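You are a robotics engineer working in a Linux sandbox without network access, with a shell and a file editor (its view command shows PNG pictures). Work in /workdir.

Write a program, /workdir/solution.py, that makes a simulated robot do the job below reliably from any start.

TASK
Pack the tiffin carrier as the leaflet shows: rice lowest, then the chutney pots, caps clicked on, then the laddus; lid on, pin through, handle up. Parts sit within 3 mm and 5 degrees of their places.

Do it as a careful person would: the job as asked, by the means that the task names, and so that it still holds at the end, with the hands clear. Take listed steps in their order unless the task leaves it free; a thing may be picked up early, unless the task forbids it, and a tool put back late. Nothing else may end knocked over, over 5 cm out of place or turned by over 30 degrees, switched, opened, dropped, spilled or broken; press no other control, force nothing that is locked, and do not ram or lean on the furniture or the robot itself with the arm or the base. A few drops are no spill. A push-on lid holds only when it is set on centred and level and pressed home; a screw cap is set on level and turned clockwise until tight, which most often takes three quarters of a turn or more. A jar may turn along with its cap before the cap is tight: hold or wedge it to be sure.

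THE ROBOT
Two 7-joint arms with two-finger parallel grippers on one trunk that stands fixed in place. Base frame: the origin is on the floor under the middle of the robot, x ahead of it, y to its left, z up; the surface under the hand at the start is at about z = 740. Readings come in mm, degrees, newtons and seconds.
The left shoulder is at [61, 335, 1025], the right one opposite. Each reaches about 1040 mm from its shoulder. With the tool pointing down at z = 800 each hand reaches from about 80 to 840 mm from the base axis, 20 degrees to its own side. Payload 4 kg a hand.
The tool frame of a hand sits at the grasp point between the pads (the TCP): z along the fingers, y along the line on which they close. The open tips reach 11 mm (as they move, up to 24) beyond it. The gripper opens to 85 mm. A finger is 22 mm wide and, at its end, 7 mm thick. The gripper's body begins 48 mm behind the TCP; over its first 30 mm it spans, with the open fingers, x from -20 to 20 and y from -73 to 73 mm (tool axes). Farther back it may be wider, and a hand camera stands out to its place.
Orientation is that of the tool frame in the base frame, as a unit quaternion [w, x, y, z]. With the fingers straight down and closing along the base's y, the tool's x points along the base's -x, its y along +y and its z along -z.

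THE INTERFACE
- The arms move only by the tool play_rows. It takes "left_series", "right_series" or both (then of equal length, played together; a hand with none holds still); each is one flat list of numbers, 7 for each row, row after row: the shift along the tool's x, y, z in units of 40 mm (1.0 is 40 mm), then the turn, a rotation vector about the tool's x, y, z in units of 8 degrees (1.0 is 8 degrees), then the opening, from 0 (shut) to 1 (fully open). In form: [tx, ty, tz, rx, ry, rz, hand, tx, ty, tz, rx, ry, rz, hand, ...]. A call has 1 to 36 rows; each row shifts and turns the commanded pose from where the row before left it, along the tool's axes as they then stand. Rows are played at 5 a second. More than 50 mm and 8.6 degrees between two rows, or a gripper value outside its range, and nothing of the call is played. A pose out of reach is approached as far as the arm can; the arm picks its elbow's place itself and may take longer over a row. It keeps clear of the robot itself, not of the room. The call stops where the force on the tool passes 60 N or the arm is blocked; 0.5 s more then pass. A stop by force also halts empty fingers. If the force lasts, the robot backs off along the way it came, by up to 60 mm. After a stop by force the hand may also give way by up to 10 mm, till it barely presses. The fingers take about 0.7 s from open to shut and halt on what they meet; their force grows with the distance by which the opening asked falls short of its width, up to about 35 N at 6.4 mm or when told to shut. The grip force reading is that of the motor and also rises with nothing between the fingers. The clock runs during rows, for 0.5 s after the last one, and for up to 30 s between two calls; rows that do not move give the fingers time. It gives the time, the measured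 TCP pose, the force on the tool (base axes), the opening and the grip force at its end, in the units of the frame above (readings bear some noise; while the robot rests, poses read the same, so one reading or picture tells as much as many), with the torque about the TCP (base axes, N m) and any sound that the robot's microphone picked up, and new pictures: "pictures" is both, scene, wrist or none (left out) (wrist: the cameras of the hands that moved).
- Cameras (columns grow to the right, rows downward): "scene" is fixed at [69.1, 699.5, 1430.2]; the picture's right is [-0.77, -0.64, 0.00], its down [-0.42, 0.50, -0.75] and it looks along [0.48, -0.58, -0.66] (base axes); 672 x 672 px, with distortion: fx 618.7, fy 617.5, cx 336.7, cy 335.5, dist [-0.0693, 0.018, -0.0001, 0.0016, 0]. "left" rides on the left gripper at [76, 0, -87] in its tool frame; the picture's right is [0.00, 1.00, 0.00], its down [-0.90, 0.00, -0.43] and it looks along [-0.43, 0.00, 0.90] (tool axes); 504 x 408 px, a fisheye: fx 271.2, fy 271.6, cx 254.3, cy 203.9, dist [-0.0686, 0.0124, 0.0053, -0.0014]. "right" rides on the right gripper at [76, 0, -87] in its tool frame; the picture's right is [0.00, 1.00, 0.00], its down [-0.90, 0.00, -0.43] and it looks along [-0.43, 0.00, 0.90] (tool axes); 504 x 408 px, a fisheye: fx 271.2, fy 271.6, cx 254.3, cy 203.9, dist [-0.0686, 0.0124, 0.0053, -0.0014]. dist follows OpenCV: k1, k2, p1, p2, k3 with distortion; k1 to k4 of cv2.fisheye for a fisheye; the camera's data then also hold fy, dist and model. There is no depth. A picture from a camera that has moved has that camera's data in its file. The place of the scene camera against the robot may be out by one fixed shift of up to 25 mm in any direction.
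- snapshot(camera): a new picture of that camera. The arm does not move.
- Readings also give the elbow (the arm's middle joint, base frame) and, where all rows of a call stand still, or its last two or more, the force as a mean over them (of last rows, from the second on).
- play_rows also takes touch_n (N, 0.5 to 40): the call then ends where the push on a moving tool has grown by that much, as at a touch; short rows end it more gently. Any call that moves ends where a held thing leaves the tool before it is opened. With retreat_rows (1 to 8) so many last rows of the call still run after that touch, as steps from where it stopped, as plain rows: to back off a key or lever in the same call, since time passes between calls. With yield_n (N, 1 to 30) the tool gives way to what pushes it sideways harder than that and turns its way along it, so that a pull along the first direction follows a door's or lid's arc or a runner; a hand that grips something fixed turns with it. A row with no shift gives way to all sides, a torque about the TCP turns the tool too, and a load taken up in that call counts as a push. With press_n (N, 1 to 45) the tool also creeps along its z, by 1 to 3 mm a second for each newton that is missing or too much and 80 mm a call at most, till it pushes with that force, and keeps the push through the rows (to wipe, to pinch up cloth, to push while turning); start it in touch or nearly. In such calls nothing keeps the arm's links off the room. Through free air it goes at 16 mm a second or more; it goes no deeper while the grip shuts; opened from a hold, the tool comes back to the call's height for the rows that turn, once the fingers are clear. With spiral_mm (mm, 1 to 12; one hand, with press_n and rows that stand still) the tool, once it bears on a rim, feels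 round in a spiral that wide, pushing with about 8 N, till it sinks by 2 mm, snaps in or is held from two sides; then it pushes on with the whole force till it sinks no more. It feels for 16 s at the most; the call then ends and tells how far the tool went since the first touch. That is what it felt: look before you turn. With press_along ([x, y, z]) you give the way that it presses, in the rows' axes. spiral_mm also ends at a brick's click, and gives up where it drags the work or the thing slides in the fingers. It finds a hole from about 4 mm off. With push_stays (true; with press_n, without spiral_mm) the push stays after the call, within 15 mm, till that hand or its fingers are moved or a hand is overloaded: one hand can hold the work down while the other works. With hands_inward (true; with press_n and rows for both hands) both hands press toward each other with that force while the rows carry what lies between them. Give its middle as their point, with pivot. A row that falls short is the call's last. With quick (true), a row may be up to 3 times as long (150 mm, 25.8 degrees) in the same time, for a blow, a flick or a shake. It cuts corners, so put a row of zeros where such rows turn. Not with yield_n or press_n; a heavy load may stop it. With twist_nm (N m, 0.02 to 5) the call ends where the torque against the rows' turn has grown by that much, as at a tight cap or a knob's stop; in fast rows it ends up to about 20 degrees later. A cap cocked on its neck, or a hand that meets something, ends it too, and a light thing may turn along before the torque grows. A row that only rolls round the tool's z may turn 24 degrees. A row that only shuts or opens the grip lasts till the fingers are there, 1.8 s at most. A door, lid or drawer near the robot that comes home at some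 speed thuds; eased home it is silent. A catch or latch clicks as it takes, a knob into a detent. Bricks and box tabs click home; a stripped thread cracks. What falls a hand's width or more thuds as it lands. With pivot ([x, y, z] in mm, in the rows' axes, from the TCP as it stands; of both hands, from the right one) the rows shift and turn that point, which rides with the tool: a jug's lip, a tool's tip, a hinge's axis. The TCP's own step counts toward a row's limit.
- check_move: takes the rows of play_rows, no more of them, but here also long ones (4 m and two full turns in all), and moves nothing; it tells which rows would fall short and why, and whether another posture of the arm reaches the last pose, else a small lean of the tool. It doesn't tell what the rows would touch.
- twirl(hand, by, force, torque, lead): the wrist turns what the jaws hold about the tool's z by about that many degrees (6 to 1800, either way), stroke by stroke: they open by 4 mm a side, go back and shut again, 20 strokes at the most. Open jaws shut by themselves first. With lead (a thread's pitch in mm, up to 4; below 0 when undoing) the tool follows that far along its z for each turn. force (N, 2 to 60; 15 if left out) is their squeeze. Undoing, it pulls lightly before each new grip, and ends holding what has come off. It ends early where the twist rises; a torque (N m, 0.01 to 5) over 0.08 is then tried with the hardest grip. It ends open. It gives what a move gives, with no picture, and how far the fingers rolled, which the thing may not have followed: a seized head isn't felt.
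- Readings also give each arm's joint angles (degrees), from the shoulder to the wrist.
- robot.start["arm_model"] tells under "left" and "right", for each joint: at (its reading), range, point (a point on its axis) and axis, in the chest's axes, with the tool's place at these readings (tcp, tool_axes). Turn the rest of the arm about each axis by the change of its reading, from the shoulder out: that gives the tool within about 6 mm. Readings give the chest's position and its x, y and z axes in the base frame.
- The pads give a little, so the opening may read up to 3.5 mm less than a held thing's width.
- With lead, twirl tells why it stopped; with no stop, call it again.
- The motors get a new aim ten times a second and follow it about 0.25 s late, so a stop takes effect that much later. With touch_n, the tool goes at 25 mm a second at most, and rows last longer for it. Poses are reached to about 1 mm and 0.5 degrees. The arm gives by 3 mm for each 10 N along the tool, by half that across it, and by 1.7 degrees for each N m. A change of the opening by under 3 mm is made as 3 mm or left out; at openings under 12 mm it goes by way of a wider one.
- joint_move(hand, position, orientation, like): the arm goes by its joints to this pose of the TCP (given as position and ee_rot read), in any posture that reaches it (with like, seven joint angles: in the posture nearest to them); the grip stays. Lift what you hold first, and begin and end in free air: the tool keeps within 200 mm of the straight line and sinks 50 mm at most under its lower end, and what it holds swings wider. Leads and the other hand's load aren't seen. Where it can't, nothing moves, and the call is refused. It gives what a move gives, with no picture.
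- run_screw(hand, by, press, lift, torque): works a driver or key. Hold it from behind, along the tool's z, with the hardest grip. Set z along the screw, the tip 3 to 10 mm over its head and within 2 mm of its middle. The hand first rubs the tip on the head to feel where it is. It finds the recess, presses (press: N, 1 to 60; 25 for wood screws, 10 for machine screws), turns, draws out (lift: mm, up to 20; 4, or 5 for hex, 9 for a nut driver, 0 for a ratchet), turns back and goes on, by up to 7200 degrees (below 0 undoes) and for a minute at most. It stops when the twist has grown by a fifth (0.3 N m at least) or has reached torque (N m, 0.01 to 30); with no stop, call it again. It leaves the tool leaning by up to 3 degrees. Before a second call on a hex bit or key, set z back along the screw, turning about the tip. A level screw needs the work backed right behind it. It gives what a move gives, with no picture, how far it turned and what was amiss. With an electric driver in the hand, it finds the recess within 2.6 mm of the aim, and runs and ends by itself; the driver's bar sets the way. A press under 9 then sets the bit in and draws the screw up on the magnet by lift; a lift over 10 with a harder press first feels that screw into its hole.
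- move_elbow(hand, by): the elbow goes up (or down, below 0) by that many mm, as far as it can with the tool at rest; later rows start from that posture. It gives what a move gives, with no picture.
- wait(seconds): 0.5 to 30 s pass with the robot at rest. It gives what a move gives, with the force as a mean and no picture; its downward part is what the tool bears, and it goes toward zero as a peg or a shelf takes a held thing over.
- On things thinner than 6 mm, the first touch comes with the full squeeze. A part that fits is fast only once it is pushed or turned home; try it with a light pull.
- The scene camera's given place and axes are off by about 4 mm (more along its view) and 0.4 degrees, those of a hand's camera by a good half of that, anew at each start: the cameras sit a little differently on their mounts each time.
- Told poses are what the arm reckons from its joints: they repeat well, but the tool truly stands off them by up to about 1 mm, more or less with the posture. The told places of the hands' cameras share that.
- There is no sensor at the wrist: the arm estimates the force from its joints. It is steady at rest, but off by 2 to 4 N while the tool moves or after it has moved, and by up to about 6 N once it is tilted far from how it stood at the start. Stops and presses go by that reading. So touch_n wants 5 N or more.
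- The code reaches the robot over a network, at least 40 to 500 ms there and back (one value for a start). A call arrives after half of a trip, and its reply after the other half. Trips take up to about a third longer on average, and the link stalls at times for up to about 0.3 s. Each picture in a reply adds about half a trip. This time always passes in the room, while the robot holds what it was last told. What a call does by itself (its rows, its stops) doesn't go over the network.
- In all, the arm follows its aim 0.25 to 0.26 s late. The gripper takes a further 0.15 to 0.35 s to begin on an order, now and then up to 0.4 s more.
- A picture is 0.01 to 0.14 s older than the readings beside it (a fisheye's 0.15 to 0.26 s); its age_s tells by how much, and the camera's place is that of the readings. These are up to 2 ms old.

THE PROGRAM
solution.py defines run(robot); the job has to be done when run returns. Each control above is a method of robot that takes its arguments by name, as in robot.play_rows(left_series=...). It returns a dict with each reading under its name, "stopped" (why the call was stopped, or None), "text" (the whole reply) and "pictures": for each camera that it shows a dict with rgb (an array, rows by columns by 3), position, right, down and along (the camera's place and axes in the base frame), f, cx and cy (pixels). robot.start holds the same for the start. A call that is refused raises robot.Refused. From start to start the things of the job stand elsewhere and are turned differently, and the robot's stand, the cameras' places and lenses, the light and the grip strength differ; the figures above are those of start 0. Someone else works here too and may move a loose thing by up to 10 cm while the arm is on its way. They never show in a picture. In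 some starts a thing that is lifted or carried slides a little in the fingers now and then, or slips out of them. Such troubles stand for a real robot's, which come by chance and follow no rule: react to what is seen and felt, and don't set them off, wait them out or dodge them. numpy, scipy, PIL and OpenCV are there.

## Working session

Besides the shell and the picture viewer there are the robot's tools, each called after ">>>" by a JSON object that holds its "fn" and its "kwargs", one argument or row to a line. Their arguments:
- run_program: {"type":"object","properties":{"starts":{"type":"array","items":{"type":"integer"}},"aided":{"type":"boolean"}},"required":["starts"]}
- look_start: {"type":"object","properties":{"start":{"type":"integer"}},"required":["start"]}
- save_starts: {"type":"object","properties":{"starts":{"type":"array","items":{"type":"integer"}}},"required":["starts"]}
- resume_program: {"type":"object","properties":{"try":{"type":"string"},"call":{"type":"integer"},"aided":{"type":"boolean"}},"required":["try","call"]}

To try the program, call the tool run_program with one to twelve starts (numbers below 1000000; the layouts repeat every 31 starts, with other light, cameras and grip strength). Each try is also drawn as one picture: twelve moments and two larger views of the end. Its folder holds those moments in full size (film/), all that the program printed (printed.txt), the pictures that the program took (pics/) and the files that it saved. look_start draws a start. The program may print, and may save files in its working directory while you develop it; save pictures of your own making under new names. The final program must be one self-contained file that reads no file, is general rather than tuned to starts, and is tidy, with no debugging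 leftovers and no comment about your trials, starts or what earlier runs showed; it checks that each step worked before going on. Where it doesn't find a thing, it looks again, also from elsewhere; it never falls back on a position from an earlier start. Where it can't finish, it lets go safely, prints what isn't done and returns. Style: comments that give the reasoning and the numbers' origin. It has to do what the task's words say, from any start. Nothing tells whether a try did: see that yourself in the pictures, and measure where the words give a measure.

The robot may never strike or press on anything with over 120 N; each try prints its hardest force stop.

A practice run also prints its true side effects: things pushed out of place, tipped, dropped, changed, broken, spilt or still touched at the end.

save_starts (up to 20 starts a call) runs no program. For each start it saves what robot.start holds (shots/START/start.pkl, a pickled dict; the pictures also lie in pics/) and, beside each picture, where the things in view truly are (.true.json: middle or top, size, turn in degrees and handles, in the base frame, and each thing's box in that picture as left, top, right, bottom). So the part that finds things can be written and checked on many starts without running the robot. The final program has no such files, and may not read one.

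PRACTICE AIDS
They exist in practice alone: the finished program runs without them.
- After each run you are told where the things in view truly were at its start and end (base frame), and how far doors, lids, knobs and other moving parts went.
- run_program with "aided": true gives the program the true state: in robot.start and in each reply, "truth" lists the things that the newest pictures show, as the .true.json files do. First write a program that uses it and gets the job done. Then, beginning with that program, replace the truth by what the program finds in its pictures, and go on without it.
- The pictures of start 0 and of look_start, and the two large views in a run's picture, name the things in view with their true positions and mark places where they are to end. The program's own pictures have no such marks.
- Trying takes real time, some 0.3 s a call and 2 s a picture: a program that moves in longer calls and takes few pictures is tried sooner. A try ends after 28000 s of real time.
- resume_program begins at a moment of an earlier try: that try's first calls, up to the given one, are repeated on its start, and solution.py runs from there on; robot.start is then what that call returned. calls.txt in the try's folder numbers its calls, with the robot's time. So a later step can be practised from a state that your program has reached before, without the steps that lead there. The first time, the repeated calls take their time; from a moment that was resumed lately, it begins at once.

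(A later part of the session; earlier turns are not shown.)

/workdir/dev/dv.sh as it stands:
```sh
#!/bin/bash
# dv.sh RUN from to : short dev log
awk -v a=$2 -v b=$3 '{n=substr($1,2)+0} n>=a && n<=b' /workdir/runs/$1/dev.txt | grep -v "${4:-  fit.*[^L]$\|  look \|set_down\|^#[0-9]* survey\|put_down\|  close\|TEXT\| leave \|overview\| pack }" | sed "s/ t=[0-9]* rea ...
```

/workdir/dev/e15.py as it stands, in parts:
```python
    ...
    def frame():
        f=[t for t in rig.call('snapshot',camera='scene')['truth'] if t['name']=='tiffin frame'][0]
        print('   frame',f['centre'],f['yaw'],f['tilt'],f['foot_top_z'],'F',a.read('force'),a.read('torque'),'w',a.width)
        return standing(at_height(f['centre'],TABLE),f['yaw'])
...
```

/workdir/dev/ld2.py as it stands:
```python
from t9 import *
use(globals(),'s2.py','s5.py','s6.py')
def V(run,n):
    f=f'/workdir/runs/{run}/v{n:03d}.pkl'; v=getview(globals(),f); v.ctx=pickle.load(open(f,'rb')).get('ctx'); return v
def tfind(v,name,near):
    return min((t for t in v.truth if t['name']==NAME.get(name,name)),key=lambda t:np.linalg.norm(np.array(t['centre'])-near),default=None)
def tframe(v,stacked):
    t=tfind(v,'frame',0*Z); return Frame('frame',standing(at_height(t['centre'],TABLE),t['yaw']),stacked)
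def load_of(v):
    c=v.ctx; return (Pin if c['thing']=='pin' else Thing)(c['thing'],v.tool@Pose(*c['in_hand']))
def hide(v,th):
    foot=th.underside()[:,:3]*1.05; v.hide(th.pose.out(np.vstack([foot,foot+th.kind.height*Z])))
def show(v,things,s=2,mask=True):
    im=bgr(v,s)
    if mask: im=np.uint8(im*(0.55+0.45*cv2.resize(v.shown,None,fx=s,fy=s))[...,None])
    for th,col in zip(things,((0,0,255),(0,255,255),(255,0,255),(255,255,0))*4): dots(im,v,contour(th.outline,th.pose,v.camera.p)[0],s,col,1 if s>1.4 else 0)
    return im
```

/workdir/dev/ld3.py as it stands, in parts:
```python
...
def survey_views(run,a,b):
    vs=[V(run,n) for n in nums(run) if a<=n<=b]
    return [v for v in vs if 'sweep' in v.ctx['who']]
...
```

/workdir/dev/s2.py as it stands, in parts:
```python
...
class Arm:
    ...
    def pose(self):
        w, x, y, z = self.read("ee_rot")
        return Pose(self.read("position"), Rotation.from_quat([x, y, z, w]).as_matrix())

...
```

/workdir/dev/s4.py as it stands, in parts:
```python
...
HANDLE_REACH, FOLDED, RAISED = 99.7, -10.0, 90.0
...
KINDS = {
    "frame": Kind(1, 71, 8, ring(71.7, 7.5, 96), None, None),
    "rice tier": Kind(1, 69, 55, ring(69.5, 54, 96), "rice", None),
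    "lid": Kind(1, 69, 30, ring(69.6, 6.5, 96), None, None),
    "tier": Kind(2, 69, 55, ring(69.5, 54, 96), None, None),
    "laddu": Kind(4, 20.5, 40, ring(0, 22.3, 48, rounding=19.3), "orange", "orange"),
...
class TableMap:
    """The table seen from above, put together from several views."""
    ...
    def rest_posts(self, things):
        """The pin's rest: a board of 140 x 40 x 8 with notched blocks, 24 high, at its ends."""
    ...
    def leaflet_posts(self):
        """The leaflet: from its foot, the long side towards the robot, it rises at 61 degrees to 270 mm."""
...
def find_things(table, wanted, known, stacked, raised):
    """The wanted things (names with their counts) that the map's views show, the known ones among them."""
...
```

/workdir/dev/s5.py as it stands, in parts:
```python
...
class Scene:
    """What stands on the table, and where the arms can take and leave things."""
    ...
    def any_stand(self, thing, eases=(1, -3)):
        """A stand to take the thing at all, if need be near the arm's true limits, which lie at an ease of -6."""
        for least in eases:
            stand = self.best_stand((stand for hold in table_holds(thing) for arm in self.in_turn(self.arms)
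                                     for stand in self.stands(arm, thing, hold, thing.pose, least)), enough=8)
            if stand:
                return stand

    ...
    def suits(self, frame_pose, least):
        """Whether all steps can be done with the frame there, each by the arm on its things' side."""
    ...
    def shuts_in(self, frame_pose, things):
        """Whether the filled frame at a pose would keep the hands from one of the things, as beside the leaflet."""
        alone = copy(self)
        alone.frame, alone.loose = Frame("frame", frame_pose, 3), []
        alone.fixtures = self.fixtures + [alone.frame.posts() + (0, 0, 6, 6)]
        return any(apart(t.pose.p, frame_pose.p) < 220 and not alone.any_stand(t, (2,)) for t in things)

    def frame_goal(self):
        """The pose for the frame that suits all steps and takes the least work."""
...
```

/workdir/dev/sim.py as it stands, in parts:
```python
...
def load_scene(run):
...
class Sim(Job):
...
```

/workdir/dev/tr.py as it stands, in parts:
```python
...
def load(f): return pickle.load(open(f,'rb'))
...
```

```bash
cd /workdir/dev; cat s2.py; cat dbg.py
```

```text
# -------------------------------------------------------------------- arms

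UPPER_ARM, FOREARM, WRIST_TO_TCP = 420.8, 314.3, 309.2  # from the arm model's joint points
ROW_MM, ROW_DEGREES, FULL_OPENING = 40.0, 8.0, 85.0     # units of play_rows
CRUISE = TABLE + 280  # here a held tier, 53 mm under the TCP, passes 20 mm over the frame


class Arm:
    """One arm, moved along straight legs with its elbow up."""

    def __init__(self, rig, name):
        self.rig, self.name = rig, name
        self.side = 1 if name == "left" else -1
        chest = np.array(rig.reading["chest position"], float)
        first, second = rig.reading["arm_model"][name]["point"][:2]
        self.shoulder = chest + at_height(first, second[2])
        self.opening = FULL_OPENING  # as commanded
        self.cruise = CRUISE         # the height at which it crosses the table
        self.pivot = np.zeros(3)     # the point, in tool axes, that keeps to straight lines
        self.mount, self.mount_error = None, np.zeros(6)
        self.parking = self.station(40 * self.side, 400, 1130, -90 * self.side)

    def read(self, what):
        return self.rig.reading[f"{self.name}_{what}"]

    @property
    def pose(self):
        w, x, y, z = self.read("ee_rot")
        return Pose(self.read("position"), Rotation.from_quat([x, y, z, w]).as_matrix())

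    @property
    def width(self):
        return float(self.read("grip_width"))

    def station(self, bearing, far, z, roll=0.0, lean=0.0):
        """A pose as seen from the shoulder; at a roll of 0 the camera is on the far side."""
        return Pose(at_height(self.shoulder + polar(far, bearing), z), pointing_down(bearing + 180 + roll, lean))

    def posture(self, pose):
        """The elbow-up posture for a pose."""
        to_wrist = pose.p - WRIST_TO_TCP * pose.R[:, 2] - self.shoulder
        far = np.linalg.norm(to_wrist)
        d = min(max(far, 150), UPPER_ARM + FOREARM - 1)
        pitch = np.arccos(to_wrist[2] / far) - np.arccos((UPPER_ARM ** 2 + d * d - FOREARM ** 2) / (2 * UPPER_ARM * d))
        upper = unit(flat(to_wrist)) * np.sin(pitch) + Z * np.cos(pitch)
        fore = unit(to_wrist * d / far - UPPER_ARM * upper)
        return dict(far=far, bearing=heading(to_wrist), pitch=np.degrees(pitch), fore=fore,
                    elbow=angle_between(upper, fore), wrist=angle_between(fore, pose.R[:, 2]),
                    roll=-heading(fore @ pose.R))

    def reach(self, pose):
        """Margin, roughly in degrees, to a straight elbow and to the end of joint 6."""
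        q = self.posture(pose)
        return min((722 - q["far"]) / 2, 110 - q["wrist"])

    def ease(self, pose):
        """Margin to all limits of the arm; a pose can be used from 0 up."""
        q = self.posture(pose)
        return min(self.reach(pose), (q["far"] - 300) / 2, q["wrist"] - 18,
                   156 - abs(q["roll"]), 80 - abs(self.side * q["bearing"] - 20))

    def drawn_in(self, pose):
        """The pose, drawn towards the shoulder as far as the arm's reach asks."""
        inward = unit(flat(self.shoulder - pose.p))
        for _ in range(12):
            margin = self.reach(pose)
            if margin > -0.2:
                break
            pose = pose.moved(inward * (0.5 - 2.2 * margin))
        return pose

    def balls(self, pose, width):
        """Hand, wrist joint and forearm at a pose, for `clearance`."""
        wrist = pose.p - WRIST_TO_TCP * pose.R[:, 2]
        forearm = wrist - np.outer((0, 50, 100, 150), self.posture(pose)["fore"])
        return np.vstack([placed(pose, hand_balls(round(width))), np.column_stack([forearm, np.full(4, 55)])])

    def wound(self, pose):
        """The pose's yaw and tilt, the yaw counted so that joint 7 needn't cross its stop.

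        The stop lies where the camera points back along the forearm.
        """
        q, (yaw, tilt) = self.posture(pose), yaw_and_tilt(pose.R)
        near = q["bearing"] + 180 - q["roll"]
        return np.array([near + wrap(yaw - near), *tilt])

    def legs(self, stops, step):
        """Poses through the stops, one for a row, with a gentle start and end of each leg.

        The tilt turns along with the yaw, which keeps a load level. Short
        steps turn slowly too: the wrist lags, and would cut a fast swing by 4 mm.
        """
        poses = []
        for a, b in zip(stops, stops[1:]):
            first, change = self.wound(a), self.wound(b) - self.wound(a)
            if abs(wrap(change[0])) < 10:
                change[0] = wrap(change[0])
            start, way = a.out(self.pivot), b.out(self.pivot) - a.out(self.pivot)
            count = int(np.ceil(max(np.linalg.norm(way) / step, np.linalg.norm(change) / min(step / 2, 7.5), 1e-6)))
            for share in np.cumsum([0.5] + [1.0] * (count - 1) + [0.5]) / count:
                yaw, *tilt = first + share * change
                R = turn(Z, yaw) @ turn(tilt, 1) @ DOWN
                poses.append(Pose(start + share * way - R @ self.pivot, R))
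        return poses

    def ascent(self, pose, slant=False, top=0.0):
        """Poses from this one up to a height, upright or slanting with the tool, drawn in to stay in reach."""
        back = slant * flat(pose.R[:, 2]) / pose.R[2, 2]
        rise = max((top or self.cruise) - pose.p[2], 0)
        heights = [h for h in (5, 15, *range(35, 300, 25)) if h < rise - 4] + [rise]
        return [pose] + [self.drawn_in(pose.moved(h * Z + max(h - 15, 0) * back)) for h in heights]

    def crossing(self, start, goal):
        return [self.drawn_in(p) for p in self.legs([start, goal], 36)[:-1]] + [goal]

    def play(self, poses, opening=None, still=0, **options):
        """Plays the poses, one a row. Returns whether that ended at a touch.

        Rows are counted from the measured pose, which takes out the arm's sag.
        """
        if opening is not None:
            self.opening = float(np.clip(opening, 0, FULL_OPENING))
        poses = list(poses)
        poses += [poses[-1] if poses else self.pose] * still
        while poses:
            here, series = self.pose, []
            while poses and len(series) < 36 * 7:
                step = here.inverse() @ poses[0]
                row = np.concatenate([step.p / ROW_MM, turn_vector(step.R) / ROW_DEGREES])
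                length = max(np.linalg.norm(row[:3]) / 1.2, np.linalg.norm(row[3:]) / 1.05)
                if length > 1:  # more than a row may take
                    row /= np.ceil(length)
                    here = here @ Pose(row[:3] * ROW_MM, turn(row[3:], ROW_DEGREES))
                else:
                    here = poses.pop(0)
                series += [*map(float, row), self.opening / FULL_OPENING]
            reply = self.rig.call("play_rows", **{f"{self.name}_series": series}, **options)
            if reply["stopped"] and "touch_n" in options and "as was asked" in reply["stopped"]:
                return True
            if reply["stopped"]:
                kind = Slip if "left the tool" in reply["stopped"] else Trouble
                raise kind(f"the {self.name} arm was {reply['stopped'].split(';')[0]}")
            if "out of reach" in reply["text"] and difference(self.pose, here) > 3:
                raise OutOfReach(f"the {self.name} arm can't reach its goal")
        return False

    def move(self, *stops, step=40.0, **options):
        return self.play(self.legs([self.pose, *stops], step), **options)

    def feel(self, goal, step):
        """Moves until something is met, and returns whether it was.

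        The force reading wanders by up to 4 N, so a touch must come twice at one place.
        """
        last = None
        while self.move(goal, step=step, touch_n=6, still=2):
            if last is not None and np.linalg.norm(self.pose.p - last) < 2:
                return True
            last = self.pose.p
        return False

    def travel(self, *stops, top=0.0, **options):
        """Rises, crosses to the first stop and goes on through the others.

        Two still rows end it, as a picture is up to 0.26 s older than its readings.
        """
        up = self.ascent(self.pose, top=top)
        self.play(up[1:] + self.crossing(up[-1], stops[0]) + list(stops[1:]), still=2, **options)
        # The arm spreads each roll over its joints, which swings the elbow aside; joint 3 shows how far.
        _, pitch, swing = self.read("joint angles")[:3]
        if abs(swing) > 25 and pitch > 10:
            self.rig.call("move_elbow", hand=self.name, by=150)

    def grip(self, opening):
        """Sets the opening. A thing that is lost as the fingers close still lies between them, so they go on."""
        for _ in range(3):
            with suppress(Slip):
                self.play([], opening, still=3)
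                break

    def park(self):
        """Rises from any posture and goes by the joints into the elbow-up one, beside the work."""
        up = self.ascent(self.pose, top=self.cruise + 40)
        near = at_height(self.shoulder + 400 * unit(flat(up[-1].p - self.shoulder)), 1110)
        with suppress(OutOfReach):  # in another posture the arm reaches less far, but it still rises
            self.play(up[1:] + self.legs([up[-1], Pose(near, pointing_down(yaw_and_tilt(up[-1].R)[0]))], 40))
        q = self.posture(self.parking)
        like = [-self.side * q["bearing"], q["pitch"], 0, q["elbow"], 0, q["wrist"], self.side * q["roll"]]
        x, y, z, w = Rotation.from_matrix(self.parking.R).as_quat()
        self.rig.call("joint_move", hand=self.name, position=[float(v) for v in self.parking.p],
                      orientation=[float(v) for v in (w, x, y, z)], like=[float(v) for v in like])

    def viewpoint(self, point, R, z=0.0):
        """The pose that has the camera above the point, as far as the arm reaches."""
        return self.drawn_in(Pose(at_height(point - R @ self.mount, z or self.cruise), R))

    def look(self):
        picture = self.rig.call("snapshot", camera=self.name)["pictures"][self.name]
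        if self.mount is None:
            self.mount = self.pose.into(picture["position"])
        return View(picture, self.pose, self.width, self.mount, self.mount_error)


class Rig:
    """The robot and its latest readings."""

    def __init__(self, robot):
        self.robot, self.reading = robot, dict(robot.start)
        self.arms = (Arm(self, "right"), Arm(self, "left"))
        self.clicks = 0  # heard so far

    def call(self, control, **arguments):
        try:
            reply = getattr(self.robot, control)(**arguments)
        except self.robot.Refused as refusal:
            raise Trouble(f"{control} was refused: {refusal}") from None
        self.reading.update(reply)
        self.clicks += "snap" in reply["text"]
        return reply




# ======================= DEV ONLY
import pickle,time,traceback
np.set_printoptions(precision=1,suppress=True,linewidth=200)
_N=[0]; _J=[None]; _T0=time.time()
def _w(*a):
    with open('dev.txt','a') as f: print(f"#{_N[0]}",*a,file=f)
_call=Rig.call
def _logged(self,control,**a):
    r=_call(self,control,**a); _N[0]+=1
    with open('log.txt','a') as f:
        h=[k[:-7] for k in a if k.endswith('series')]+[a.get('hand',a.get('camera'))]
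        o='left' if h[0]=='right' else 'right'
        f.write(f"#{_N[0]} {control} { {k:(v if not k.endswith('series') else len(v)//7) for k,v in a.items()} }\n"+' | '.join(l for l in r['text'].split('\n') if not l.startswith((o,'chest')) and 'elbow:' not in l and 'joints allow' not in l)+'\n')
    if control!='snapshot':
        x=[l for l in r['text'].split('\n') if not l.startswith(('left_','right_','clock','chest')) and 'as was asked' not in l and 'joints allow' not in l and not(control=='move_elbow' and 'out of reach' in l)]
        if x: _w('TEXT',x)
    return r
Rig.call=_logged
_look=Arm.look
def _l(self):
    v=_look(self); v.tag=_N[0]; v.truth=self.rig.reading.get('truth')
    p=dict(self.rig.reading['pictures'][self.name]); j=_J[0]; c=j and j.carry
    ctx=dict(done=len(j.packed),frame=j.scene and (j.scene.frame.pose.p,j.scene.frame.pose.R,j.scene.frame.stacked),thing=c and c.thing.name,pose=c and (c.thing.pose.p,c.thing.pose.R),
             in_hand=c and c.in_hand and (c.in_hand.p,c.in_hand.R),who=[f.name for f in traceback.extract_stack()[-5:-1]]) if j else {}
    pickle.dump(dict(pic=p,p=v.tool.p,R=v.tool.R,w=v.width,err=self.mount_error,mount=self.mount,hand=self.name,truth=v.truth,ctx=ctx),open(f'v{_N[0]:03d}.pkl','wb'))
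    return v
Arm.look=_l
_NAME={'frame':'tiffin frame','tier':'tiffin tier','lid':'tiffin lid','cap':'blue pot cap','pin':'locking pin','red pot':'chutney pot','green pot':'chutney pot','white pot':'chutney pot'}
def _mid(th): return th.pose.p if isinstance(th,Fallen) else th.pose.out((91.5,0,0)) if th.name=='pin' else th.pose.out(Z*{'frame':103.5,'laddu':19,'cap':5.5}.get(th.shape,th.kind.height/2))
def _err(th,T):
    c=_mid(th); t=min((t for t in T or [] if t['name']==_NAME.get(th.name,th.name)),key=lambda t:np.linalg.norm(t['centre']-c),default=None)
    if t is None: return '-'
    s=f"e{c-t['centre']}"
    if th.name=='frame': s+=f"/{wrap(th.pose.yaw-t['yaw']):.1f}d"
    if th.name=='pin': s+=f"/{wrap(th.pose.yaw+180-t['yaw']):.1f}d"
    elif t.get('tilt'): s+=f" tilt{t['tilt']}"
    return s
_fit=Thing.fit
def _f(self,views,fr):
    p=self.pose; ok=_fit(self,views,fr)
    if not isinstance(self,Fallen) and len(views)==1 and not any(f.name=='check_around' for f in traceback.extract_stack()) or (len(views)==1 and not ok):
        _w(f"  fit {self.name} h{views[0].tool.p[2]-TABLE:.0f} s{self.strength:.2f} d{self.pose.p-p.p}",_err(self,getattr(views[0],'truth',None)),'' if ok else 'FAIL')
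    return ok
Thing.fit=_f
def _wrap(cls,name,after=None):
    g=getattr(cls,name)
    def h(self,*a,**k):
        rig=_J[0].rig
        if not after: _w(name,getattr(getattr(self,'thing',None),'name',''),f"t={rig.reading['clock']:.0f}")
        r=g(self,*a,**k)
        if after: _w('  '+name,after(self,a,r))
        return r
    setattr(cls,name,h)
for _n in('leave','pack','thread','nudge'): _wrap(Carry,_n)
for _n in('survey','raise_handle','put_down'): _wrap(Job,_n)
_tk=Carry.reach
def _t(self,action):
    R=(self.source.pose@self.hold.tool).R
    _w('take'+'LOW'*self.low if action.__name__!='turn_upright' else 'TURN',self.thing.name,getattr(self.thing,'tilt',''),self.arm.name,self.source.pose.p[:2],f"lean{angle_between(R[:,2],-Z):.0f}",'slant'*self.source.slant,f"t={self.arm.rig.reading['clock']:.0f} real={time.time()-_T0:.0f}"); _tk(self,getattr(Carry,'close') if action.__name__=='close' else action)
Carry.reach=_t
_wrap(Carry,'close',lambda s,a,r:f"w{s.arm.width} f{s.arm.read('finger_force')} off{s.in_hand.p-s.hold.tool.inverse().p}")
_wrap(Carry,'set_down',lambda s,a,r:f"{s.arm.pose.p-a[0].p} {'' if r else 'EARLY'}")
_wrap(Frame,'tipping',lambda s,a,r:f"{r:.1f} F{_J[0].active.read('force')@s.pose.R} pin {_pinrel(a[0].truth,s)}")
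_wrap(Frame,'find_handle',lambda s,a,r:f"{s.raised}")
def _pinrel(T,fr):
    p=[t for t in T or [] if t['name']=='locking pin']; F=[t for t in T or [] if t['name']=='tiffin frame']
    if not p: return ''
    if F: P=standing(at_height(F[0]['centre'],TABLE),F[0]['yaw'])
    else: P=fr.pose
    return f"{P.into(p[0]['centre'])} yaw{wrap(p[0]['yaw']-P.yaw):.1f} tilt{p[0].get('tilt')} ftilt{F and F[0].get('tilt')}"
_wrap(Carry,'look',lambda s,a,r:f"load {_err(s.thing,r.truth)} w{s.arm.width} slid{s.slid:.1f}"+(f" head{s.head_end(r)-s.head_end(s.first)}" if s.thing.shape=='pin' else ''))
def _packed(s,a,r):
    T=s.arm.rig.reading.get('truth') or []; F=[t for t in T if t['name']=='tiffin frame']; j=_J[0]
    s.num=s.number
    st=STEPS[s.num]
    if not r: return f'{st.name} NOT SEEN'
    _R[s.num]=f"{st.name[:3]}~{apart(s.seen,st.place):.1f}"
    if not F: return f"seen{(s.seen-st.place)[:2]} {st.name}"
    F=standing(at_height(F[0]['centre'],TABLE),F[0]['yaw'])
    t=min((t for t in T if t['name']==_NAME.get(st.name,st.name)),key=lambda t:np.linalg.norm(t['centre']-F.out(st.place+Z*15)),default=None)
    if t is None: return 'none'
    e=F.into(t['centre'])-st.place*(st.name!='pin'); _R[s.num]=f"{st.name[:3]}{np.hypot(*e[:2]):.1f}"+(f"t{t['tilt']}" if t.get('tilt') and st.name!='pin' else '')
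    return f"{s.num} seen{(s.seen-st.place)[:2]} TRUE {st.name} off{e[:2]} foot{t['foot_top_z'][0]-TABLE-st.place[2]:.1f} tilt{t.get('tilt')}"
_R={}
_wrap(Carry,'inspect',_packed)
_wrap(Job,'overview',lambda s,a,r:f"cam{s.scene.frame.pose.into(r.camera.p)} yaw{wrap(yaw_and_tilt(r.tool.R)[0]-s.scene.frame.pose.yaw):.0f} lean{angle_between(r.tool.R[:,2],-Z):.0f}")
_ex=examine
def examine(name,spots,views):
    t=_ex(name,spots,views); T=[x for v in views for x in getattr(v,'truth',None) or []]
    _w('  examine',name,spots.mean(0)[:2],len(views),t and f"{type(t).__name__} s{t.strength:.2f} tilt={getattr(t,'tilt',0):.0f} z{t.pose.p[2]-TABLE:.0f} {_err(t,T)}")
    return t
_wrap(Job,'survey',lambda s,a,r:f"moved {[(t.name,t.pose.p[:2].round()) for t in r]} missing {list(s.missing())} odd {len(s.scene.odd)}")
_ji=Job.__init__
def _i(self,robot): _J[0]=self; _ji(self,robot)
Job.__init__=_i
_ti=Trouble.__init__
def _tt(self,*a): _w('TROUBLE',[f.name for f in traceback.extract_stack()[-6:-2]],_J[0].active and f'h{_J[0].active.pose.p[2]-TABLE:.0f}',*a); Exception.__init__(self,*a)
Trouble.__init__=_tt
_run=run
def run(robot):
    try: _run(robot)
    finally: print(' '.join(_R.values()),f"real {time.time()-_T0:.0f}s")
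```

```bash
cd /workdir/dev; ls ../runs | tail -8; ./dv.sh 035_start17 960 1060 | head -50; cat lg.py; python3 lg.py 035_start17 1001 1020
```

```text
034_start14
034_start16
035_start17
035_start19
035_start20
035_start21
035_start22
035_start23
#991   survey moved [] missing ['laddu'] odd 5
#999   inspect 9 seen[-0.1  0.7] TRUE laddu off[0.4 1.4] foot0.0 tilt0
#999   inspect 10 seen[-0.6 -0.3] TRUE laddu off[-0.5 -0.1] foot0.0 tilt0
#999   examine laddu [478.8  93.4] 4 Fallen s0.50 tilt=0 z124 e[-0.8  0.5 -3.9]
#1001 take laddu 0 right [433.2  91.5] lean0 
#1027   examine laddu [ 546. -205.] 3 Thing s0.41 tilt=0 z0 e[ 0.5 -0.6 -6. ]
#1037   fit laddu h280 s0.01 d[0. 0. 0.] e[-63.6 193.7 109. ] FAIL
#1037   inspect laddu NOT SEEN
#1037   fit laddu h280 s0.00 d[0. 0. 0.] e[-63.6 193.7 109. ] FAIL
#1037   inspect laddu NOT SEEN
#1037   fit laddu h279 s0.01 d[0. 0. 0.] e[-63.6 193.7 109. ] FAIL
#1037   inspect laddu NOT SEEN
#1037   fit laddu h280 s0.01 d[0. 0. 0.] e[-63.6 193.7 109. ] FAIL
#1037   inspect laddu NOT SEEN
#1037   fit laddu h280 s0.02 d[0. 0. 0.] e[-92.7 242.7 109. ] FAIL
#1037   inspect laddu NOT SEEN
#1037   fit laddu h280 s0.00 d[0. 0. 0.] e[-92.7 242.7 109. ] FAIL
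#1037   inspect laddu NOT SEEN
#1037   fit laddu h279 s0.01 d[0. 0. 0.] e[-92.7 242.7 109. ] FAIL
#1037   inspect laddu NOT SEEN
#1037   fit laddu h280 s0.01 d[0. 0. 0.] e[-92.7 242.7 109. ] FAIL
#1037   inspect laddu NOT SEEN
#1037   examine laddu [478.3  93.8] 4 Fallen s0.20 tilt=135 z127 e[-138.4  221.1  107.7]
#1039 take laddu 135 right [442.6 111.1] lean15 
#1050 TROUBLE h.close h142 the fingers missed the laddu
import sys,re
run,a,b=sys.argv[1],int(sys.argv[2]),int(sys.argv[3])
L=open(f'/workdir/runs/{run}/log.txt').read().split('\n')
for h,t in zip(L[::2],L[1::2]):
    n=int(h.split()[0][1:])
    if a<=n<=b:
        g=lambda k:(re.search(k+r': ([^|]*)',t) or [0,''])[1].strip()
        x=[l.strip() for l in t.split('|') if not l.strip().startswith(('left_','right_','clock'))]
        print(h[:90].replace("'",""),g('position'),'F',g('_force'),'w',g('grip_width'),'f',g('finger_force'),' '.join(x)[:70])
#1001 joint_move {hand: left, position: [366.41777724759123, 587.1150438746157, 1130 [366.1, 587.0, 1129.9] F [1.2, 0.5, 1.7] w 85.2 f 0.0 
#1002 play_rows {right_series: 24} [433.6, 92.3, 1021.7] F [-1.3, -0.8, -0.9] w 57.2 f 0.2 
#1003 snapshot {camera: right}  F  w  f  taken
#1004 play_rows {right_series: 7} [433.0, 91.1, 938.4] F [-1.2, -0.2, -0.8] w 57.2 f 0.0 
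#1005 snapshot {camera: right}  F  w  f  taken
#1006 play_rows {right_series: 12, touch_n: 6} [432.7, 91.1, 894.9] F [-0.5, 0.7, -0.9] w 57.2 f 0.0 
#1007 play_rows {right_series: 9, touch_n: 6} [433.5, 90.9, 878.6] F [-0.4, 0.4, -0.5] w 57.2 f 0.0 
#1008 snapshot {camera: right}  F  w  f  taken
#1009 play_rows {right_series: 3} [433.9, 90.8, 878.9] F [-0.5, -0.9, -1.3] w 42.0 f 14.0 
#1010 snapshot {camera: right}  F  w  f  taken
#1011 play_rows {right_series: 10} [432.6, 90.6, 1019.3] F [0.1, 1.2, -4.3] w 42.4 f 16.7 
#1012 play_rows {right_series: 13} [545.9, -204.9, 1019.8] F [0.2, 0.8, -4.3] w 42.4 f 15.6 
#1013 move_elbow {hand: right, by: 150} [546.1, -204.6, 1019.9] F [-0.5, 0.9, -3.6] w 42.4 f 16.0 right hand out of reach, approached as far as the arm can: row 1
#1014 snapshot {camera: right}  F  w  f  taken
#1015 play_rows {right_series: 15, touch_n: 6} [545.8, -205.9, 962.2] F [-0.5, 1.3, -3.4] w 42.4 f 15.8 
#1016 play_rows {right_series: 19, touch_n: 6} [546.2, -205.8, 887.0] F [-0.1, -1.1, -2.3] w 42.4 f 16.0 
#1017 play_rows {right_series: 19, touch_n: 6} [545.7, -205.7, 811.8] F [-0.2, 0.2, -2.6] w 42.4 f 15.3 
#1018 snapshot {camera: right}  F  w  f  taken
#1019 play_rows {right_series: 15, touch_n: 6} [546.1, -205.9, 778.5] F [-0.7, -0.4, 1.7] w 41.2 f 12.6 
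#1020 play_rows {right_series: 3} [546.1, -205.7, 777.6] F [0.1, 0.5, 0.4] w 56.8 f 0.1 
```

```bash
cd /workdir/dev; ./dv.sh 035_start21 0 140 | head -40;  python3 lg.py 035_start21 100 116; cat ../runs/035_start21/printed.txt | head -20
```

```text
#54   survey moved [] missing [] odd 0
#54 PLAN {'drops': {3: 70.0, 6: 30.0, 11: 30.0, 8: 25.0}}
#54 FLIP green pot 90
#54 TURN green pot 90 right [563.7 -82.4] lean20 
#69 TROUBLE run.run h280 flipped
#101   survey moved [('green pot', ([545., -42.]))] missing [] odd 0
#109   examine green pot [545.4 -41.7] 3 Thing s0.48 tilt=0 z0 e[-0.3  0.3  0. ]
#109 take green pot  right [544.7 -41.7] lean25 
#113 TROUBLE _t.reach h148 the right arm was stopped in row 10 (right hand): the force on the tool passed its limit at 70 N (the readings ar
#100 play_rows {right_series: 8} [454.4, -393.2, 1109.8] F [1.3, 0.5, 0.1] w 84.9 f 0.0 
#101 joint_move {hand: right, position: [366.51777724759125, -587.0150438746157, 113 [366.3, -587.5, 1130.2] F [1.4, 1.4, 1.4] w 84.9 f 0.1 
#102 play_rows {right_series: 31} [510.4, -41.9, 842.0] F [1.4, -0.6, 1.3] w 84.9 f 0.1 
#103 move_elbow {hand: right, by: 150} [510.3, -42.0, 842.1] F [2.1, 0.0, 0.8] w 84.9 f 0.0 right hand out of reach, approached as far as the arm can: row 1
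#104 snapshot {camera: right}  F  w  f  taken
#105 play_rows {right_series: 36} [521.8, -64.4, 1020.3] F [0.2, 0.0, -1.0] w 84.9 f 0.0 
#106 play_rows {right_series: 25} [525.6, -73.7, 842.4] F [0.8, 0.6, 2.8] w 84.9 f 0.0 
#107 snapshot {camera: right}  F  w  f  taken
#108 play_rows {right_series: 29} [564.3, -74.7, 843.1] F [0.7, -0.1, 1.0] w 84.9 f 0.0 
#109 snapshot {camera: right}  F  w  f  taken
#110 play_rows {right_series: 36} [546.4, -48.0, 1020.2] F [0.7, 0.7, 0.1] w 63.9 f 0.0 
#111 move_elbow {hand: right, by: 150} [546.4, -48.0, 1020.5] F [-0.9, -0.4, 1.2] w 63.9 f 0.0 right hand out of reach, approached as far as the arm can: row 1
#112 snapshot {camera: right}  F  w  f  taken
#113 play_rows {right_series: 11} [551.5, -47.2, 888.3] F [-2.5, -1.2, 5.1] w 63.9 f 0.1 stops so far: 1, the hardest at 70 N stopped in row 10 (right hand): t
#114 play_rows {right_series: 9} [553.7, -47.8, 1018.5] F [0.1, -0.4, 0.2] w 63.9 f 0.1 stops so far: 1, the hardest at 70 N
#115 play_rows {right_series: 10} [408.7, -131.2, 1109.4] F [-1.0, -0.7, 1.3] w 63.9 f 0.1 stops so far: 1, the hardest at 70 N
#116 joint_move {hand: right, position: [366.51777724759125, -587.0150438746157, 113 [366.9, -587.2, 1129.4] F [0.4, 1.5, 0.5] w 63.9 f 0.1 stops so far: 1, the hardest at 70 N
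flipped
the right arm was stopped in row 10 (right hand): the force on the tool passed its limit at 70 N (the readings are from after the stop)
the green pot is in the way
the green pot is in the way
the green pot is in the way
the green pot is in the way
the green pot is in the way
the green pot is in the way
the green pot is in the way
the green pot is in the way
the green pot is in the way
Not done: rice tier, tier, green pot, red pot, white pot, cap, cap, cap, tier, laddu, laddu, laddu, laddu, lid, pin, handle
 real 773s
```

```bash
cd /workdir/dev; cat ld3.py; cat > m2.py <<'E'
import sys,pickle,numpy as np,cv2
run=sys.argv[1]; ims=[]
for n in sys.argv[2:]:
    d=pickle.load(open(f'/workdir/runs/{run}/v{int(n):03d}.pkl','rb'))
    im=d['pic']['rgb'][...,::-1].copy(); cv2.putText(im,n,(5,20),0,0.7,(0,0,255),2); ims.append(im)
    for t in d['truth'] or []:
        if 'frame' in t['name']: print(n,'frame',np.round(t['centre']),t['yaw'],t.get('tilt'))
while len(ims)%3: ims.append(0*ims[0])
cv2.imwrite('/workdir/v/m.png',np.vstack([np.hstack(ims[i:i+3]) for i in range(0,len(ims),3)]))
E
ls ../runs/035_start21 | grep pkl | head -50 | tr '\n' ' '; python3 m2.py 035_start21 104 107 109 112 
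```

```text
from ld2 import *
import glob,os
class Bot:
    start={'chest position':[0,0,1024.5],'arm_model':{h:{'point':[[61,335*k,-128],[60,330*k,0]]} for h,k in(('left',1),('right',-1))}}
def nums(run): return sorted(int(os.path.basename(f)[1:-4]) for f in glob.glob(f'/workdir/runs/{run}/v*.pkl'))
def survey_views(run,a,b):
    vs=[V(run,n) for n in nums(run) if a<=n<=b]
    return [v for v in vs if 'sweep' in v.ctx['who']]
def rig():
    r=Rig(Bot)
    for a in r.arms: a.mount=np.array([76,0,-87.])
    return r
v006.pkl v008.pkl v010.pkl v012.pkl v014.pkl v017.pkl v021.pkl v023.pkl v025.pkl v027.pkl v029.pkl v032.pkl v036.pkl v038.pkl v041.pkl v047.pkl v050.pkl v052.pkl v057.pkl v059.pkl v062.pkl v073.pkl v075.pkl v077.pkl v079.pkl v081.pkl v084.pkl v088.pkl v090.pkl v092.pkl v094.pkl v096.pkl v099.pkl v104.pkl v107.pkl v109.pkl v112.pkl v118.pkl v120.pkl v123.pkl v125.pkl v127.pkl v130.pkl v134.pkl v136.pkl v139.pkl v141.pkl v143.pkl v146.pkl v151.pkl 104 frame [659.  60. 843.] 93.0 0
107 frame [659.  60. 843.] 93.0 0
109 frame [659.  60. 843.] 93.0 0
112 frame [659.  60. 843.] 93.0 0
```

View /workdir/v/m.png

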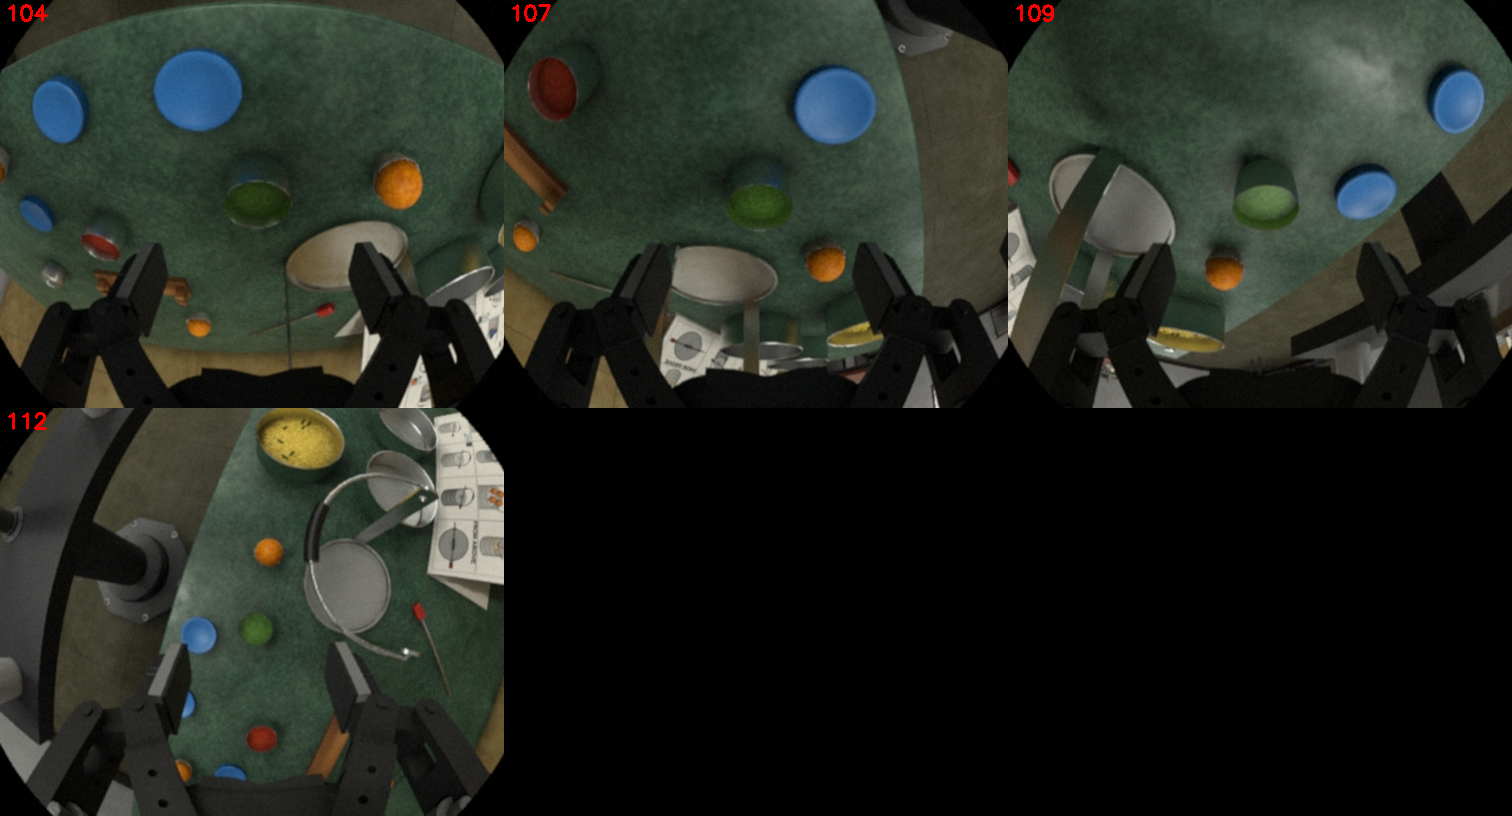

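```bash
cd /workdir/dev; python3 m2.py 035_start21 112 123 125 127 130 151; grep -A1 "^#113" ../runs/035_start21/log.txt | cut -c1-1500; ls ../runs/035_start21 | grep -v pkl; ls ../runs/035_start21/film
```

```text
112 frame [659.  60. 843.] 93.0 0
123 frame [648. -28. 843.] 83.0 0
125 frame [648. -28. 843.] 83.0 0
127 frame [648. -28. 843.] 83.0 0
130 frame [648. -28. 843.] 83.0 0
151 frame [648. -28. 843.] 83.0 0
#113 play_rows {'right_series': 11}
clock: 316.9 | right_position: [551.5, -47.2, 888.3] | right_ee_rot: [-0.142, 0.57, 0.796, 0.145] | right_force: [-2.5, -1.2, 5.1] | right_torque: [-0.14, -0.19, -0.12] | right_grip_width: 63.9 | right_finger_force: 0.1 | right_joint angles: [7.1, 42.0, -18.0, 82.6, -13.8, 52.9, 96.5] | stops so far: 1, the hardest at 70 N | stopped in row 10 (right hand): the force on the tool passed its limit at 70 N (the readings are from after the stop); the commanded pose is now the measured one
calls.txt
dev.txt
film
film.png
log.txt
pics
printed.txt
solution.py
00_0s.png
01_24s.png
02_90s.png
03_128s.png
04_172s.png
05_242s.png
06_313s.png
07_440s.png
08_555s.png
09_702s.png
10_971s.png
11_1034s.png
```

```bash
cd /workdir/dev; cat ld2.py; cat sim.py
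```

```text
from t9 import *
use(globals(),'s2.py','s5.py','s6.py')
def V(run,n):
    f=f'/workdir/runs/{run}/v{n:03d}.pkl'; v=getview(globals(),f); v.ctx=pickle.load(open(f,'rb')).get('ctx'); return v
def tfind(v,name,near):
    return min((t for t in v.truth if t['name']==NAME.get(name,name)),key=lambda t:np.linalg.norm(np.array(t['centre'])-near),default=None)
def tframe(v,stacked):
    t=tfind(v,'frame',0*Z); return Frame('frame',standing(at_height(t['centre'],TABLE),t['yaw']),stacked)
def load_of(v):
    c=v.ctx; return (Pin if c['thing']=='pin' else Thing)(c['thing'],v.tool@Pose(*c['in_hand']))
def hide(v,th):
    foot=th.underside()[:,:3]*1.05; v.hide(th.pose.out(np.vstack([foot,foot+th.kind.height*Z])))
def show(v,things,s=2,mask=True):
    im=bgr(v,s)
    if mask: im=np.uint8(im*(0.55+0.45*cv2.resize(v.shown,None,fx=s,fy=s))[...,None])
    for th,col in zip(things,((0,0,255),(0,255,255),(255,0,255),(255,255,0))*4): dots(im,v,contour(th.outline,th.pose,v.camera.p)[0],s,col,1 if s>1.4 else 0)
    return im
from ld3 import *
import sys
def load_scene(run):
    f=f'/workdir/dev/cache/{run}.pkl'
    if not os.path.exists(f):
        if run<'023': vs=[v for v in getviews(globals(),run,False) if v.tool.p[2]>950]
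        else: vs=[v for v in (V(run,n) for n in nums(run) if n<48) if v.tool.p[2]>1030 and v.width>80][:16]
        ok=[]
        for h in('left','right'):
            w=[v for v in vs if v.hand==h]
            if w and calibrate(w) is not None: ok+=w
        m=TableMap(ok); th=find_things(m,{k:v.count for k,v in KINDS.items()},[],0,FOLDED); m.rp=m.rest_posts(th); m.lp=m.leaflet_posts(); hands={v.hand for v in ok}; m.views=[]; m.levels={}
        pickle.dump((m,th,hands),open(f,'wb'))
    m,th,hands=pickle.load(open(f,'rb')); m.rest_posts=lambda t:m.rp; m.leaflet_posts=lambda:m.lp
    return m,th,hands
class FakeCarry:
    def __init__(s,job,st): s.job,s.st=job,st; st.thing.pose=st.pose
    def d(s,st):
        R=(st.pose@st.hold.tool).R
        return f"{st.arm.name[0]}{angle_between(R[:,2],-Z):.0f}{'s' if st.slant else ''}r{s.job.scene.room(st,s.job.scene.obstacles(st.thing)):.0f}"
    def leave(s,to):
        print(f"[{s.st.thing.name} {s.d(s.st)} {s.st.pose.p[:2].round()}>{to.pose.p[:2].round()}"+(f" by {wrap(to.pose.yaw-s.st.pose.yaw):.0f}" if s.st.thing.shape=='frame' else '')+']',end=' '); s.st.thing.pose=to.pose
class Sim(Job):
    def use(s,a): return a
    def take(s,st): return FakeCarry(s,st)
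    def overview(s,*a): pass
def simulate(m,th,hands,tag):
    j=Sim(Bot); j.arms=[a for a in j.arms if a.name in hands]; j.scene=sc=Scene(m,th,j.arms,0); t0=time.time()
    for a in j.arms: a.mount=np.array([76,0,-87.]); a.travel=lambda *a,**k:None; a.look=lambda:None
    for t in th:
        if t.shape=='pin': t.locate=lambda v:True
    print(tag,len(th),end=': ')
    try:
        j.prepare(); print(f'{time.time()-t0:.0f}s',end=' ')
        for n in range(15):
            st,f=j.plan(n); r=sc.room(st,sc.obstacles(st.thing))
            if r<6: print(st.thing.name[:3],f'r{r:.0f}',end=' ')
            sc.loose.remove(st.thing); sc.frame.stack(sc.frame.stacked+(st.thing.kind.radius>50))
        print('H',[a.name[0] for a,R in handle_ways(j.arms,j.scene.frame.pose)][:1],end='')
    except Trouble as e: print('TROUBLE',e,end='')
    print(f' {time.time()-t0:.0f}s',flush=True)
    return j
ALL='022_start0 025_start1 020_start2 025_start3 031_start4 025_start5 025_start6 025_start7 027_start8 031_start9 031_start10 020_start11 031_start13 031_start15 020_start17 031_start18 020_start22 027_start25 027_start26 027_start30'.split()
if __name__=='__main__':
    os.makedirs('/workdir/dev/cache',exist_ok=True)
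    for run in (ALL[int(sys.argv[1])::2] if sys.argv[1] in '01' else sys.argv[1:]): simulate(*load_scene(run),run)
```

```bash
cd /workdir/dev; cat > t44.py <<'E'
from sim import *
run='035_start21'
vs=survey_views(run,116,148); print(len(vs))
m=TableMap(vs); th=find_things(m,{k:v.count for k,v in KINDS.items()},[],0,FOLDED); m.rp=m.rest_posts(th); m.lp=m.leaflet_posts(); m.views=[]; m.levels={}
pickle.dump((m,th,{'left','right'}),open('cache/s21b.pkl','wb'))
m,th,h=load_scene('s21b')
j=Sim(Bot); sc=Scene(m,th,j.arms,0)
for t in th:
    t0=time.time(); s=sc.any_stand(t); print(t.name,t.pose.p[:2].round(),bool(s),f'{time.time()-t0:.1f}')
print(sc.suits(sc.frame.pose,1.5),sc.shuts_in(sc.frame.pose,sc.loose)); g=sc.frame_goal(); print(g.p,g.yaw)
E
python3 t44.py
```

```text
12
frame [648. -27.] True 0.0
rice tier [522. 257.] True 0.0
lid [496. 480.] True 0.0
tier [700. 239.] True 0.0
tier [705. 411.] True 0.1
laddu [ 501. -307.] True 0.0
laddu [ 833. -134.] True 0.0
laddu [ 860. -248.] True 0.0
laddu [531.  64.] True 0.5
cap [ 583. -295.] True 0.0
cap [ 469. -186.] True 0.0
cap [471. -77.] True 0.0
red pot [ 603. -193.] True 0.0
green pot [545. -42.] False 3.7
white pot [ 715. -361.] True 0.0
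pin [793.  63.] True 0.0
False True
[630. -40. 740.] -77.48899999999999
```

```bash
cd /workdir/dev; cat ../runs/03[45]*/dev.txt | grep "  examine" | grep -v None | awk '{print $3,$4, $0}' | sed 's/.*examine //' | sed -E 's/\[[^]]*\] [0-9] //' | awk '{k=$1; if($2=="pot")k="pot"; print k, $0}' | grep Fallen | sed -E 's/^([a-z]+) .*Fallen s([0-9.]+) tilt=([0-9]+) z([0-9]+) e\[([^]]*)\].*/\1 \2 t\3 z\4 [\5]/' | sort | awk '{c[$1]++; if(c[$1]<=8) print}'; grep "inspect.*cap\|inspect [567] " ../runs/035_start17/dev.txt | cut -c1-110 | tail -12; tail -2 ../runs/035_start17/printed.txt
```

```text
cap 0.50 t180 z6 [0.7 1.1 0.5]
cap 0.54 t173 z91 [-0.2  1.1  2.9]
cap 0.54 t180 z6 [ 0.7 -1.1  0.5]
cap 0.54 t180 z6 [1.1 0.  0.5]
cap 0.55 t174 z91 [-0.2  0.7  3.4]
cap 0.55 t180 z6 [ 1.3 -0.2  0.5]
cap 0.55 t180 z6 [-0.2 -1.4  0.5]
cap 0.55 t180 z6 [0.7 0.6 0.5]
laddu 0.20 t135 z127 [-138.4  221.1  107.7]
laddu 0.22 t135 z114 [-128.8  219.6   95.3]
laddu 0.23 t135 z104 [-147.3  214.4   85.4]
laddu 0.23 t135 z19 [-76.9 225.3   0.3]
laddu 0.23 t135 z31 [-130.4  213.7   11.7]
laddu 0.24 t135 z19 [-127.1  209.3    0.3]
laddu 0.24 t135 z31 [443.9 317.5  12.3]
laddu 0.25 t135 z114 [-140.6  212.4   94.7]
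pot 0.20 t87 z33 [208.7 -25.   17.9]
pot 0.27 t90 z22 [ 1.5 -0.6 -0.5]
pot 0.28 t90 z22 [-1.4  1.4 -0.5]
pot 0.30 t90 z22 [ 0.5 -1.3 -0.5]
pot 0.30 t90 z22 [-0.8  0.9 -0.5]
pot 0.33 t90 z22 [ 0.7 -0.7 -0.5]
pot 0.41 t2 z76 [ 0.6 -0.4  1.5]
pot 0.43 t90 z22 [-1.3  0.1  0.5]
#1464   inspect 5 seen[-1.1  1.4] TRUE cap off[-0.8  2.1] foot0.0 tilt0
#1464   inspect 6 seen[ 3.9 -7. ] TRUE cap off[ 3.7 -6.1] foot0.0 tilt0
#1464   inspect 7 seen[-0.6  1.2] TRUE cap off[-0.8  1.6] foot0.0 tilt0
#1551   inspect 5 seen[-1.4 -0.7] TRUE cap off[-1.8  0.3] foot0.0 tilt0
#1551   inspect 6 seen[ 4.9 -9.4] TRUE cap off[ 4.4 -8.8] foot0.0 tilt0
#1551   inspect 7 seen[-0.3 -0.4] TRUE cap off[-1.8 -0.1] foot0.0 tilt0
#1646   inspect 5 seen[1.3 2.5] TRUE cap off[0.5 2.4] foot0.0 tilt0
#1646   inspect 6 seen[ 6.2 -6.2] TRUE cap off[ 5.9 -6.2] foot0.0 tilt0
#1646   inspect 7 seen[0.6 1.4] TRUE cap off[0.6 2. ] foot0.0 tilt0
#1720   inspect 5 seen[0.8 2.2] TRUE cap off[0.5 2.4] foot0.0 tilt0
#1720   inspect 6 seen[ 6.5 -6.1] TRUE cap off[ 5.9 -6.2] foot0.0 tilt0
#1720   inspect 7 seen[1.1 1.8] TRUE cap off[0.6 2. ] foot0.0 tilt0
Not done: tier, laddu, laddu, laddu, laddu, lid, pin, handle
ric1.4 tie1.0t1 gre0.5 red2.0 whi1.1 cap2.5 cap8.6 cap2.1 tie1.0 lad1.4 lad0.5 real 3115s
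```

```bash
cd /workdir/dev; cat ../runs/03[45]*/dev.txt | grep "  examine laddu" | grep Fallen | sed -E 's/.*Fallen s([0-9.]+) tilt=([0-9]+) z([0-9]+) e\[([^]]*)\].*/\1 t\2 z\3 [\4]/' | sort | sed -n '9,30p' | tr '\n' ';'; echo; grep "inspect [567] \|nudge\|TROUBLE" ../runs/035_start17/dev.txt | awk '{n=substr($1,2)+0} n>1050 && n<1470' | cut -c1-100 | head -40
```

```text
0.25 t135 z83 [-140.6  219.5   64.4];0.25 t135 z93 [-140.8  209.8   74.2];0.26 t135 z90 [-142.4  216.6   71.2];0.26 t135 z94 [-142.7  215.2   74.7];0.27 t135 z30 [447.9 317.1  11.3];0.39 t135 z19 [1.8 2.  1.3];0.39 t71 z19 [2.3 2.  0.3];0.40 t135 z19 [-2.5 -0.6  1.3];0.41 t135 z19 [-2.   0.3  1.3];0.42 t135 z19 [-0.3  2.   1.3];0.42 t71 z19 [ 0.4 -0.8  0.3];0.42 t71 z19 [-0.9 -0.1  0.3];0.42 t71 z19 [-1.8 -1.6  0.3];0.42 t71 z19 [2.4 0.9 0.3];0.43 t71 z19 [-0.6 -1.6  0.3];0.43 t71 z19 [-2.8 -1.2  0.3];0.43 t71 z19 [1.4 2.  0.3];0.44 t71 z19 [2.1 0.6 0.3];0.45 t135 z19 [-0.7 -1.6  1.3];0.46 t0 z124 [ 0.8 -0.3 -3.9];0.47 t135 z19 [1.8 2.9 1.3];0.50 t0 z124 [-0.8  0.5 -3.9];
#1136 TROUBLE ['<module>', 'run', 'run', 'run'] h110 not found: laddu
#1176 TROUBLE ['run', 'run', 'run', 'take_stock'] h280 the tier is not at its place
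#1216   inspect 5 seen[-1.1  1.8] TRUE cap off[-0.8  2.1] foot0.0 tilt0
#1216   inspect 6 seen[0.1 0.9] TRUE cap off[0.2 1.8] foot0.0 tilt0
#1216   inspect 7 seen[-0.2  1.9] TRUE cap off[-0.8  1.6] foot0.0 tilt0
#1250 TROUBLE ['run', 'run', 'run', 'take_stock'] h104 the laddu can't be stood upright
#1292   inspect 5 seen[-1.   1.9] TRUE cap off[-0.8  2.1] foot0.0 tilt0
#1292   inspect 6 seen[-0.   0.8] TRUE cap off[0.2 1.8] foot0.0 tilt0
#1292   inspect 7 seen[-0.4  1.7] TRUE cap off[-0.8  1.6] foot0.0 tilt0
#1343 TROUBLE ['_t', 'reach', 'h', 'close'] h99 the fingers missed the laddu
#1385   inspect 5 seen[-0.8  1.2] TRUE cap off[-0.8  2.1] foot0.0 tilt0
#1385   inspect 6 seen[ 3.2 -4.2] TRUE cap off[ 3.  -3.3] foot0.0 tilt0
#1385   inspect 7 seen[-0.3  1. ] TRUE cap off[-0.8  1.6] foot0.0 tilt0
#1422 TROUBLE ['_t', 'reach', 'h', 'close'] h108 the fingers missed the laddu
#1464   inspect 5 seen[-1.1  1.4] TRUE cap off[-0.8  2.1] foot0.0 tilt0
#1464   inspect 6 seen[ 3.9 -7. ] TRUE cap off[ 3.7 -6.1] foot0.0 tilt0
#1464   inspect 7 seen[-0.6  1.2] TRUE cap off[-0.8  1.6] foot0.0 tilt0
```

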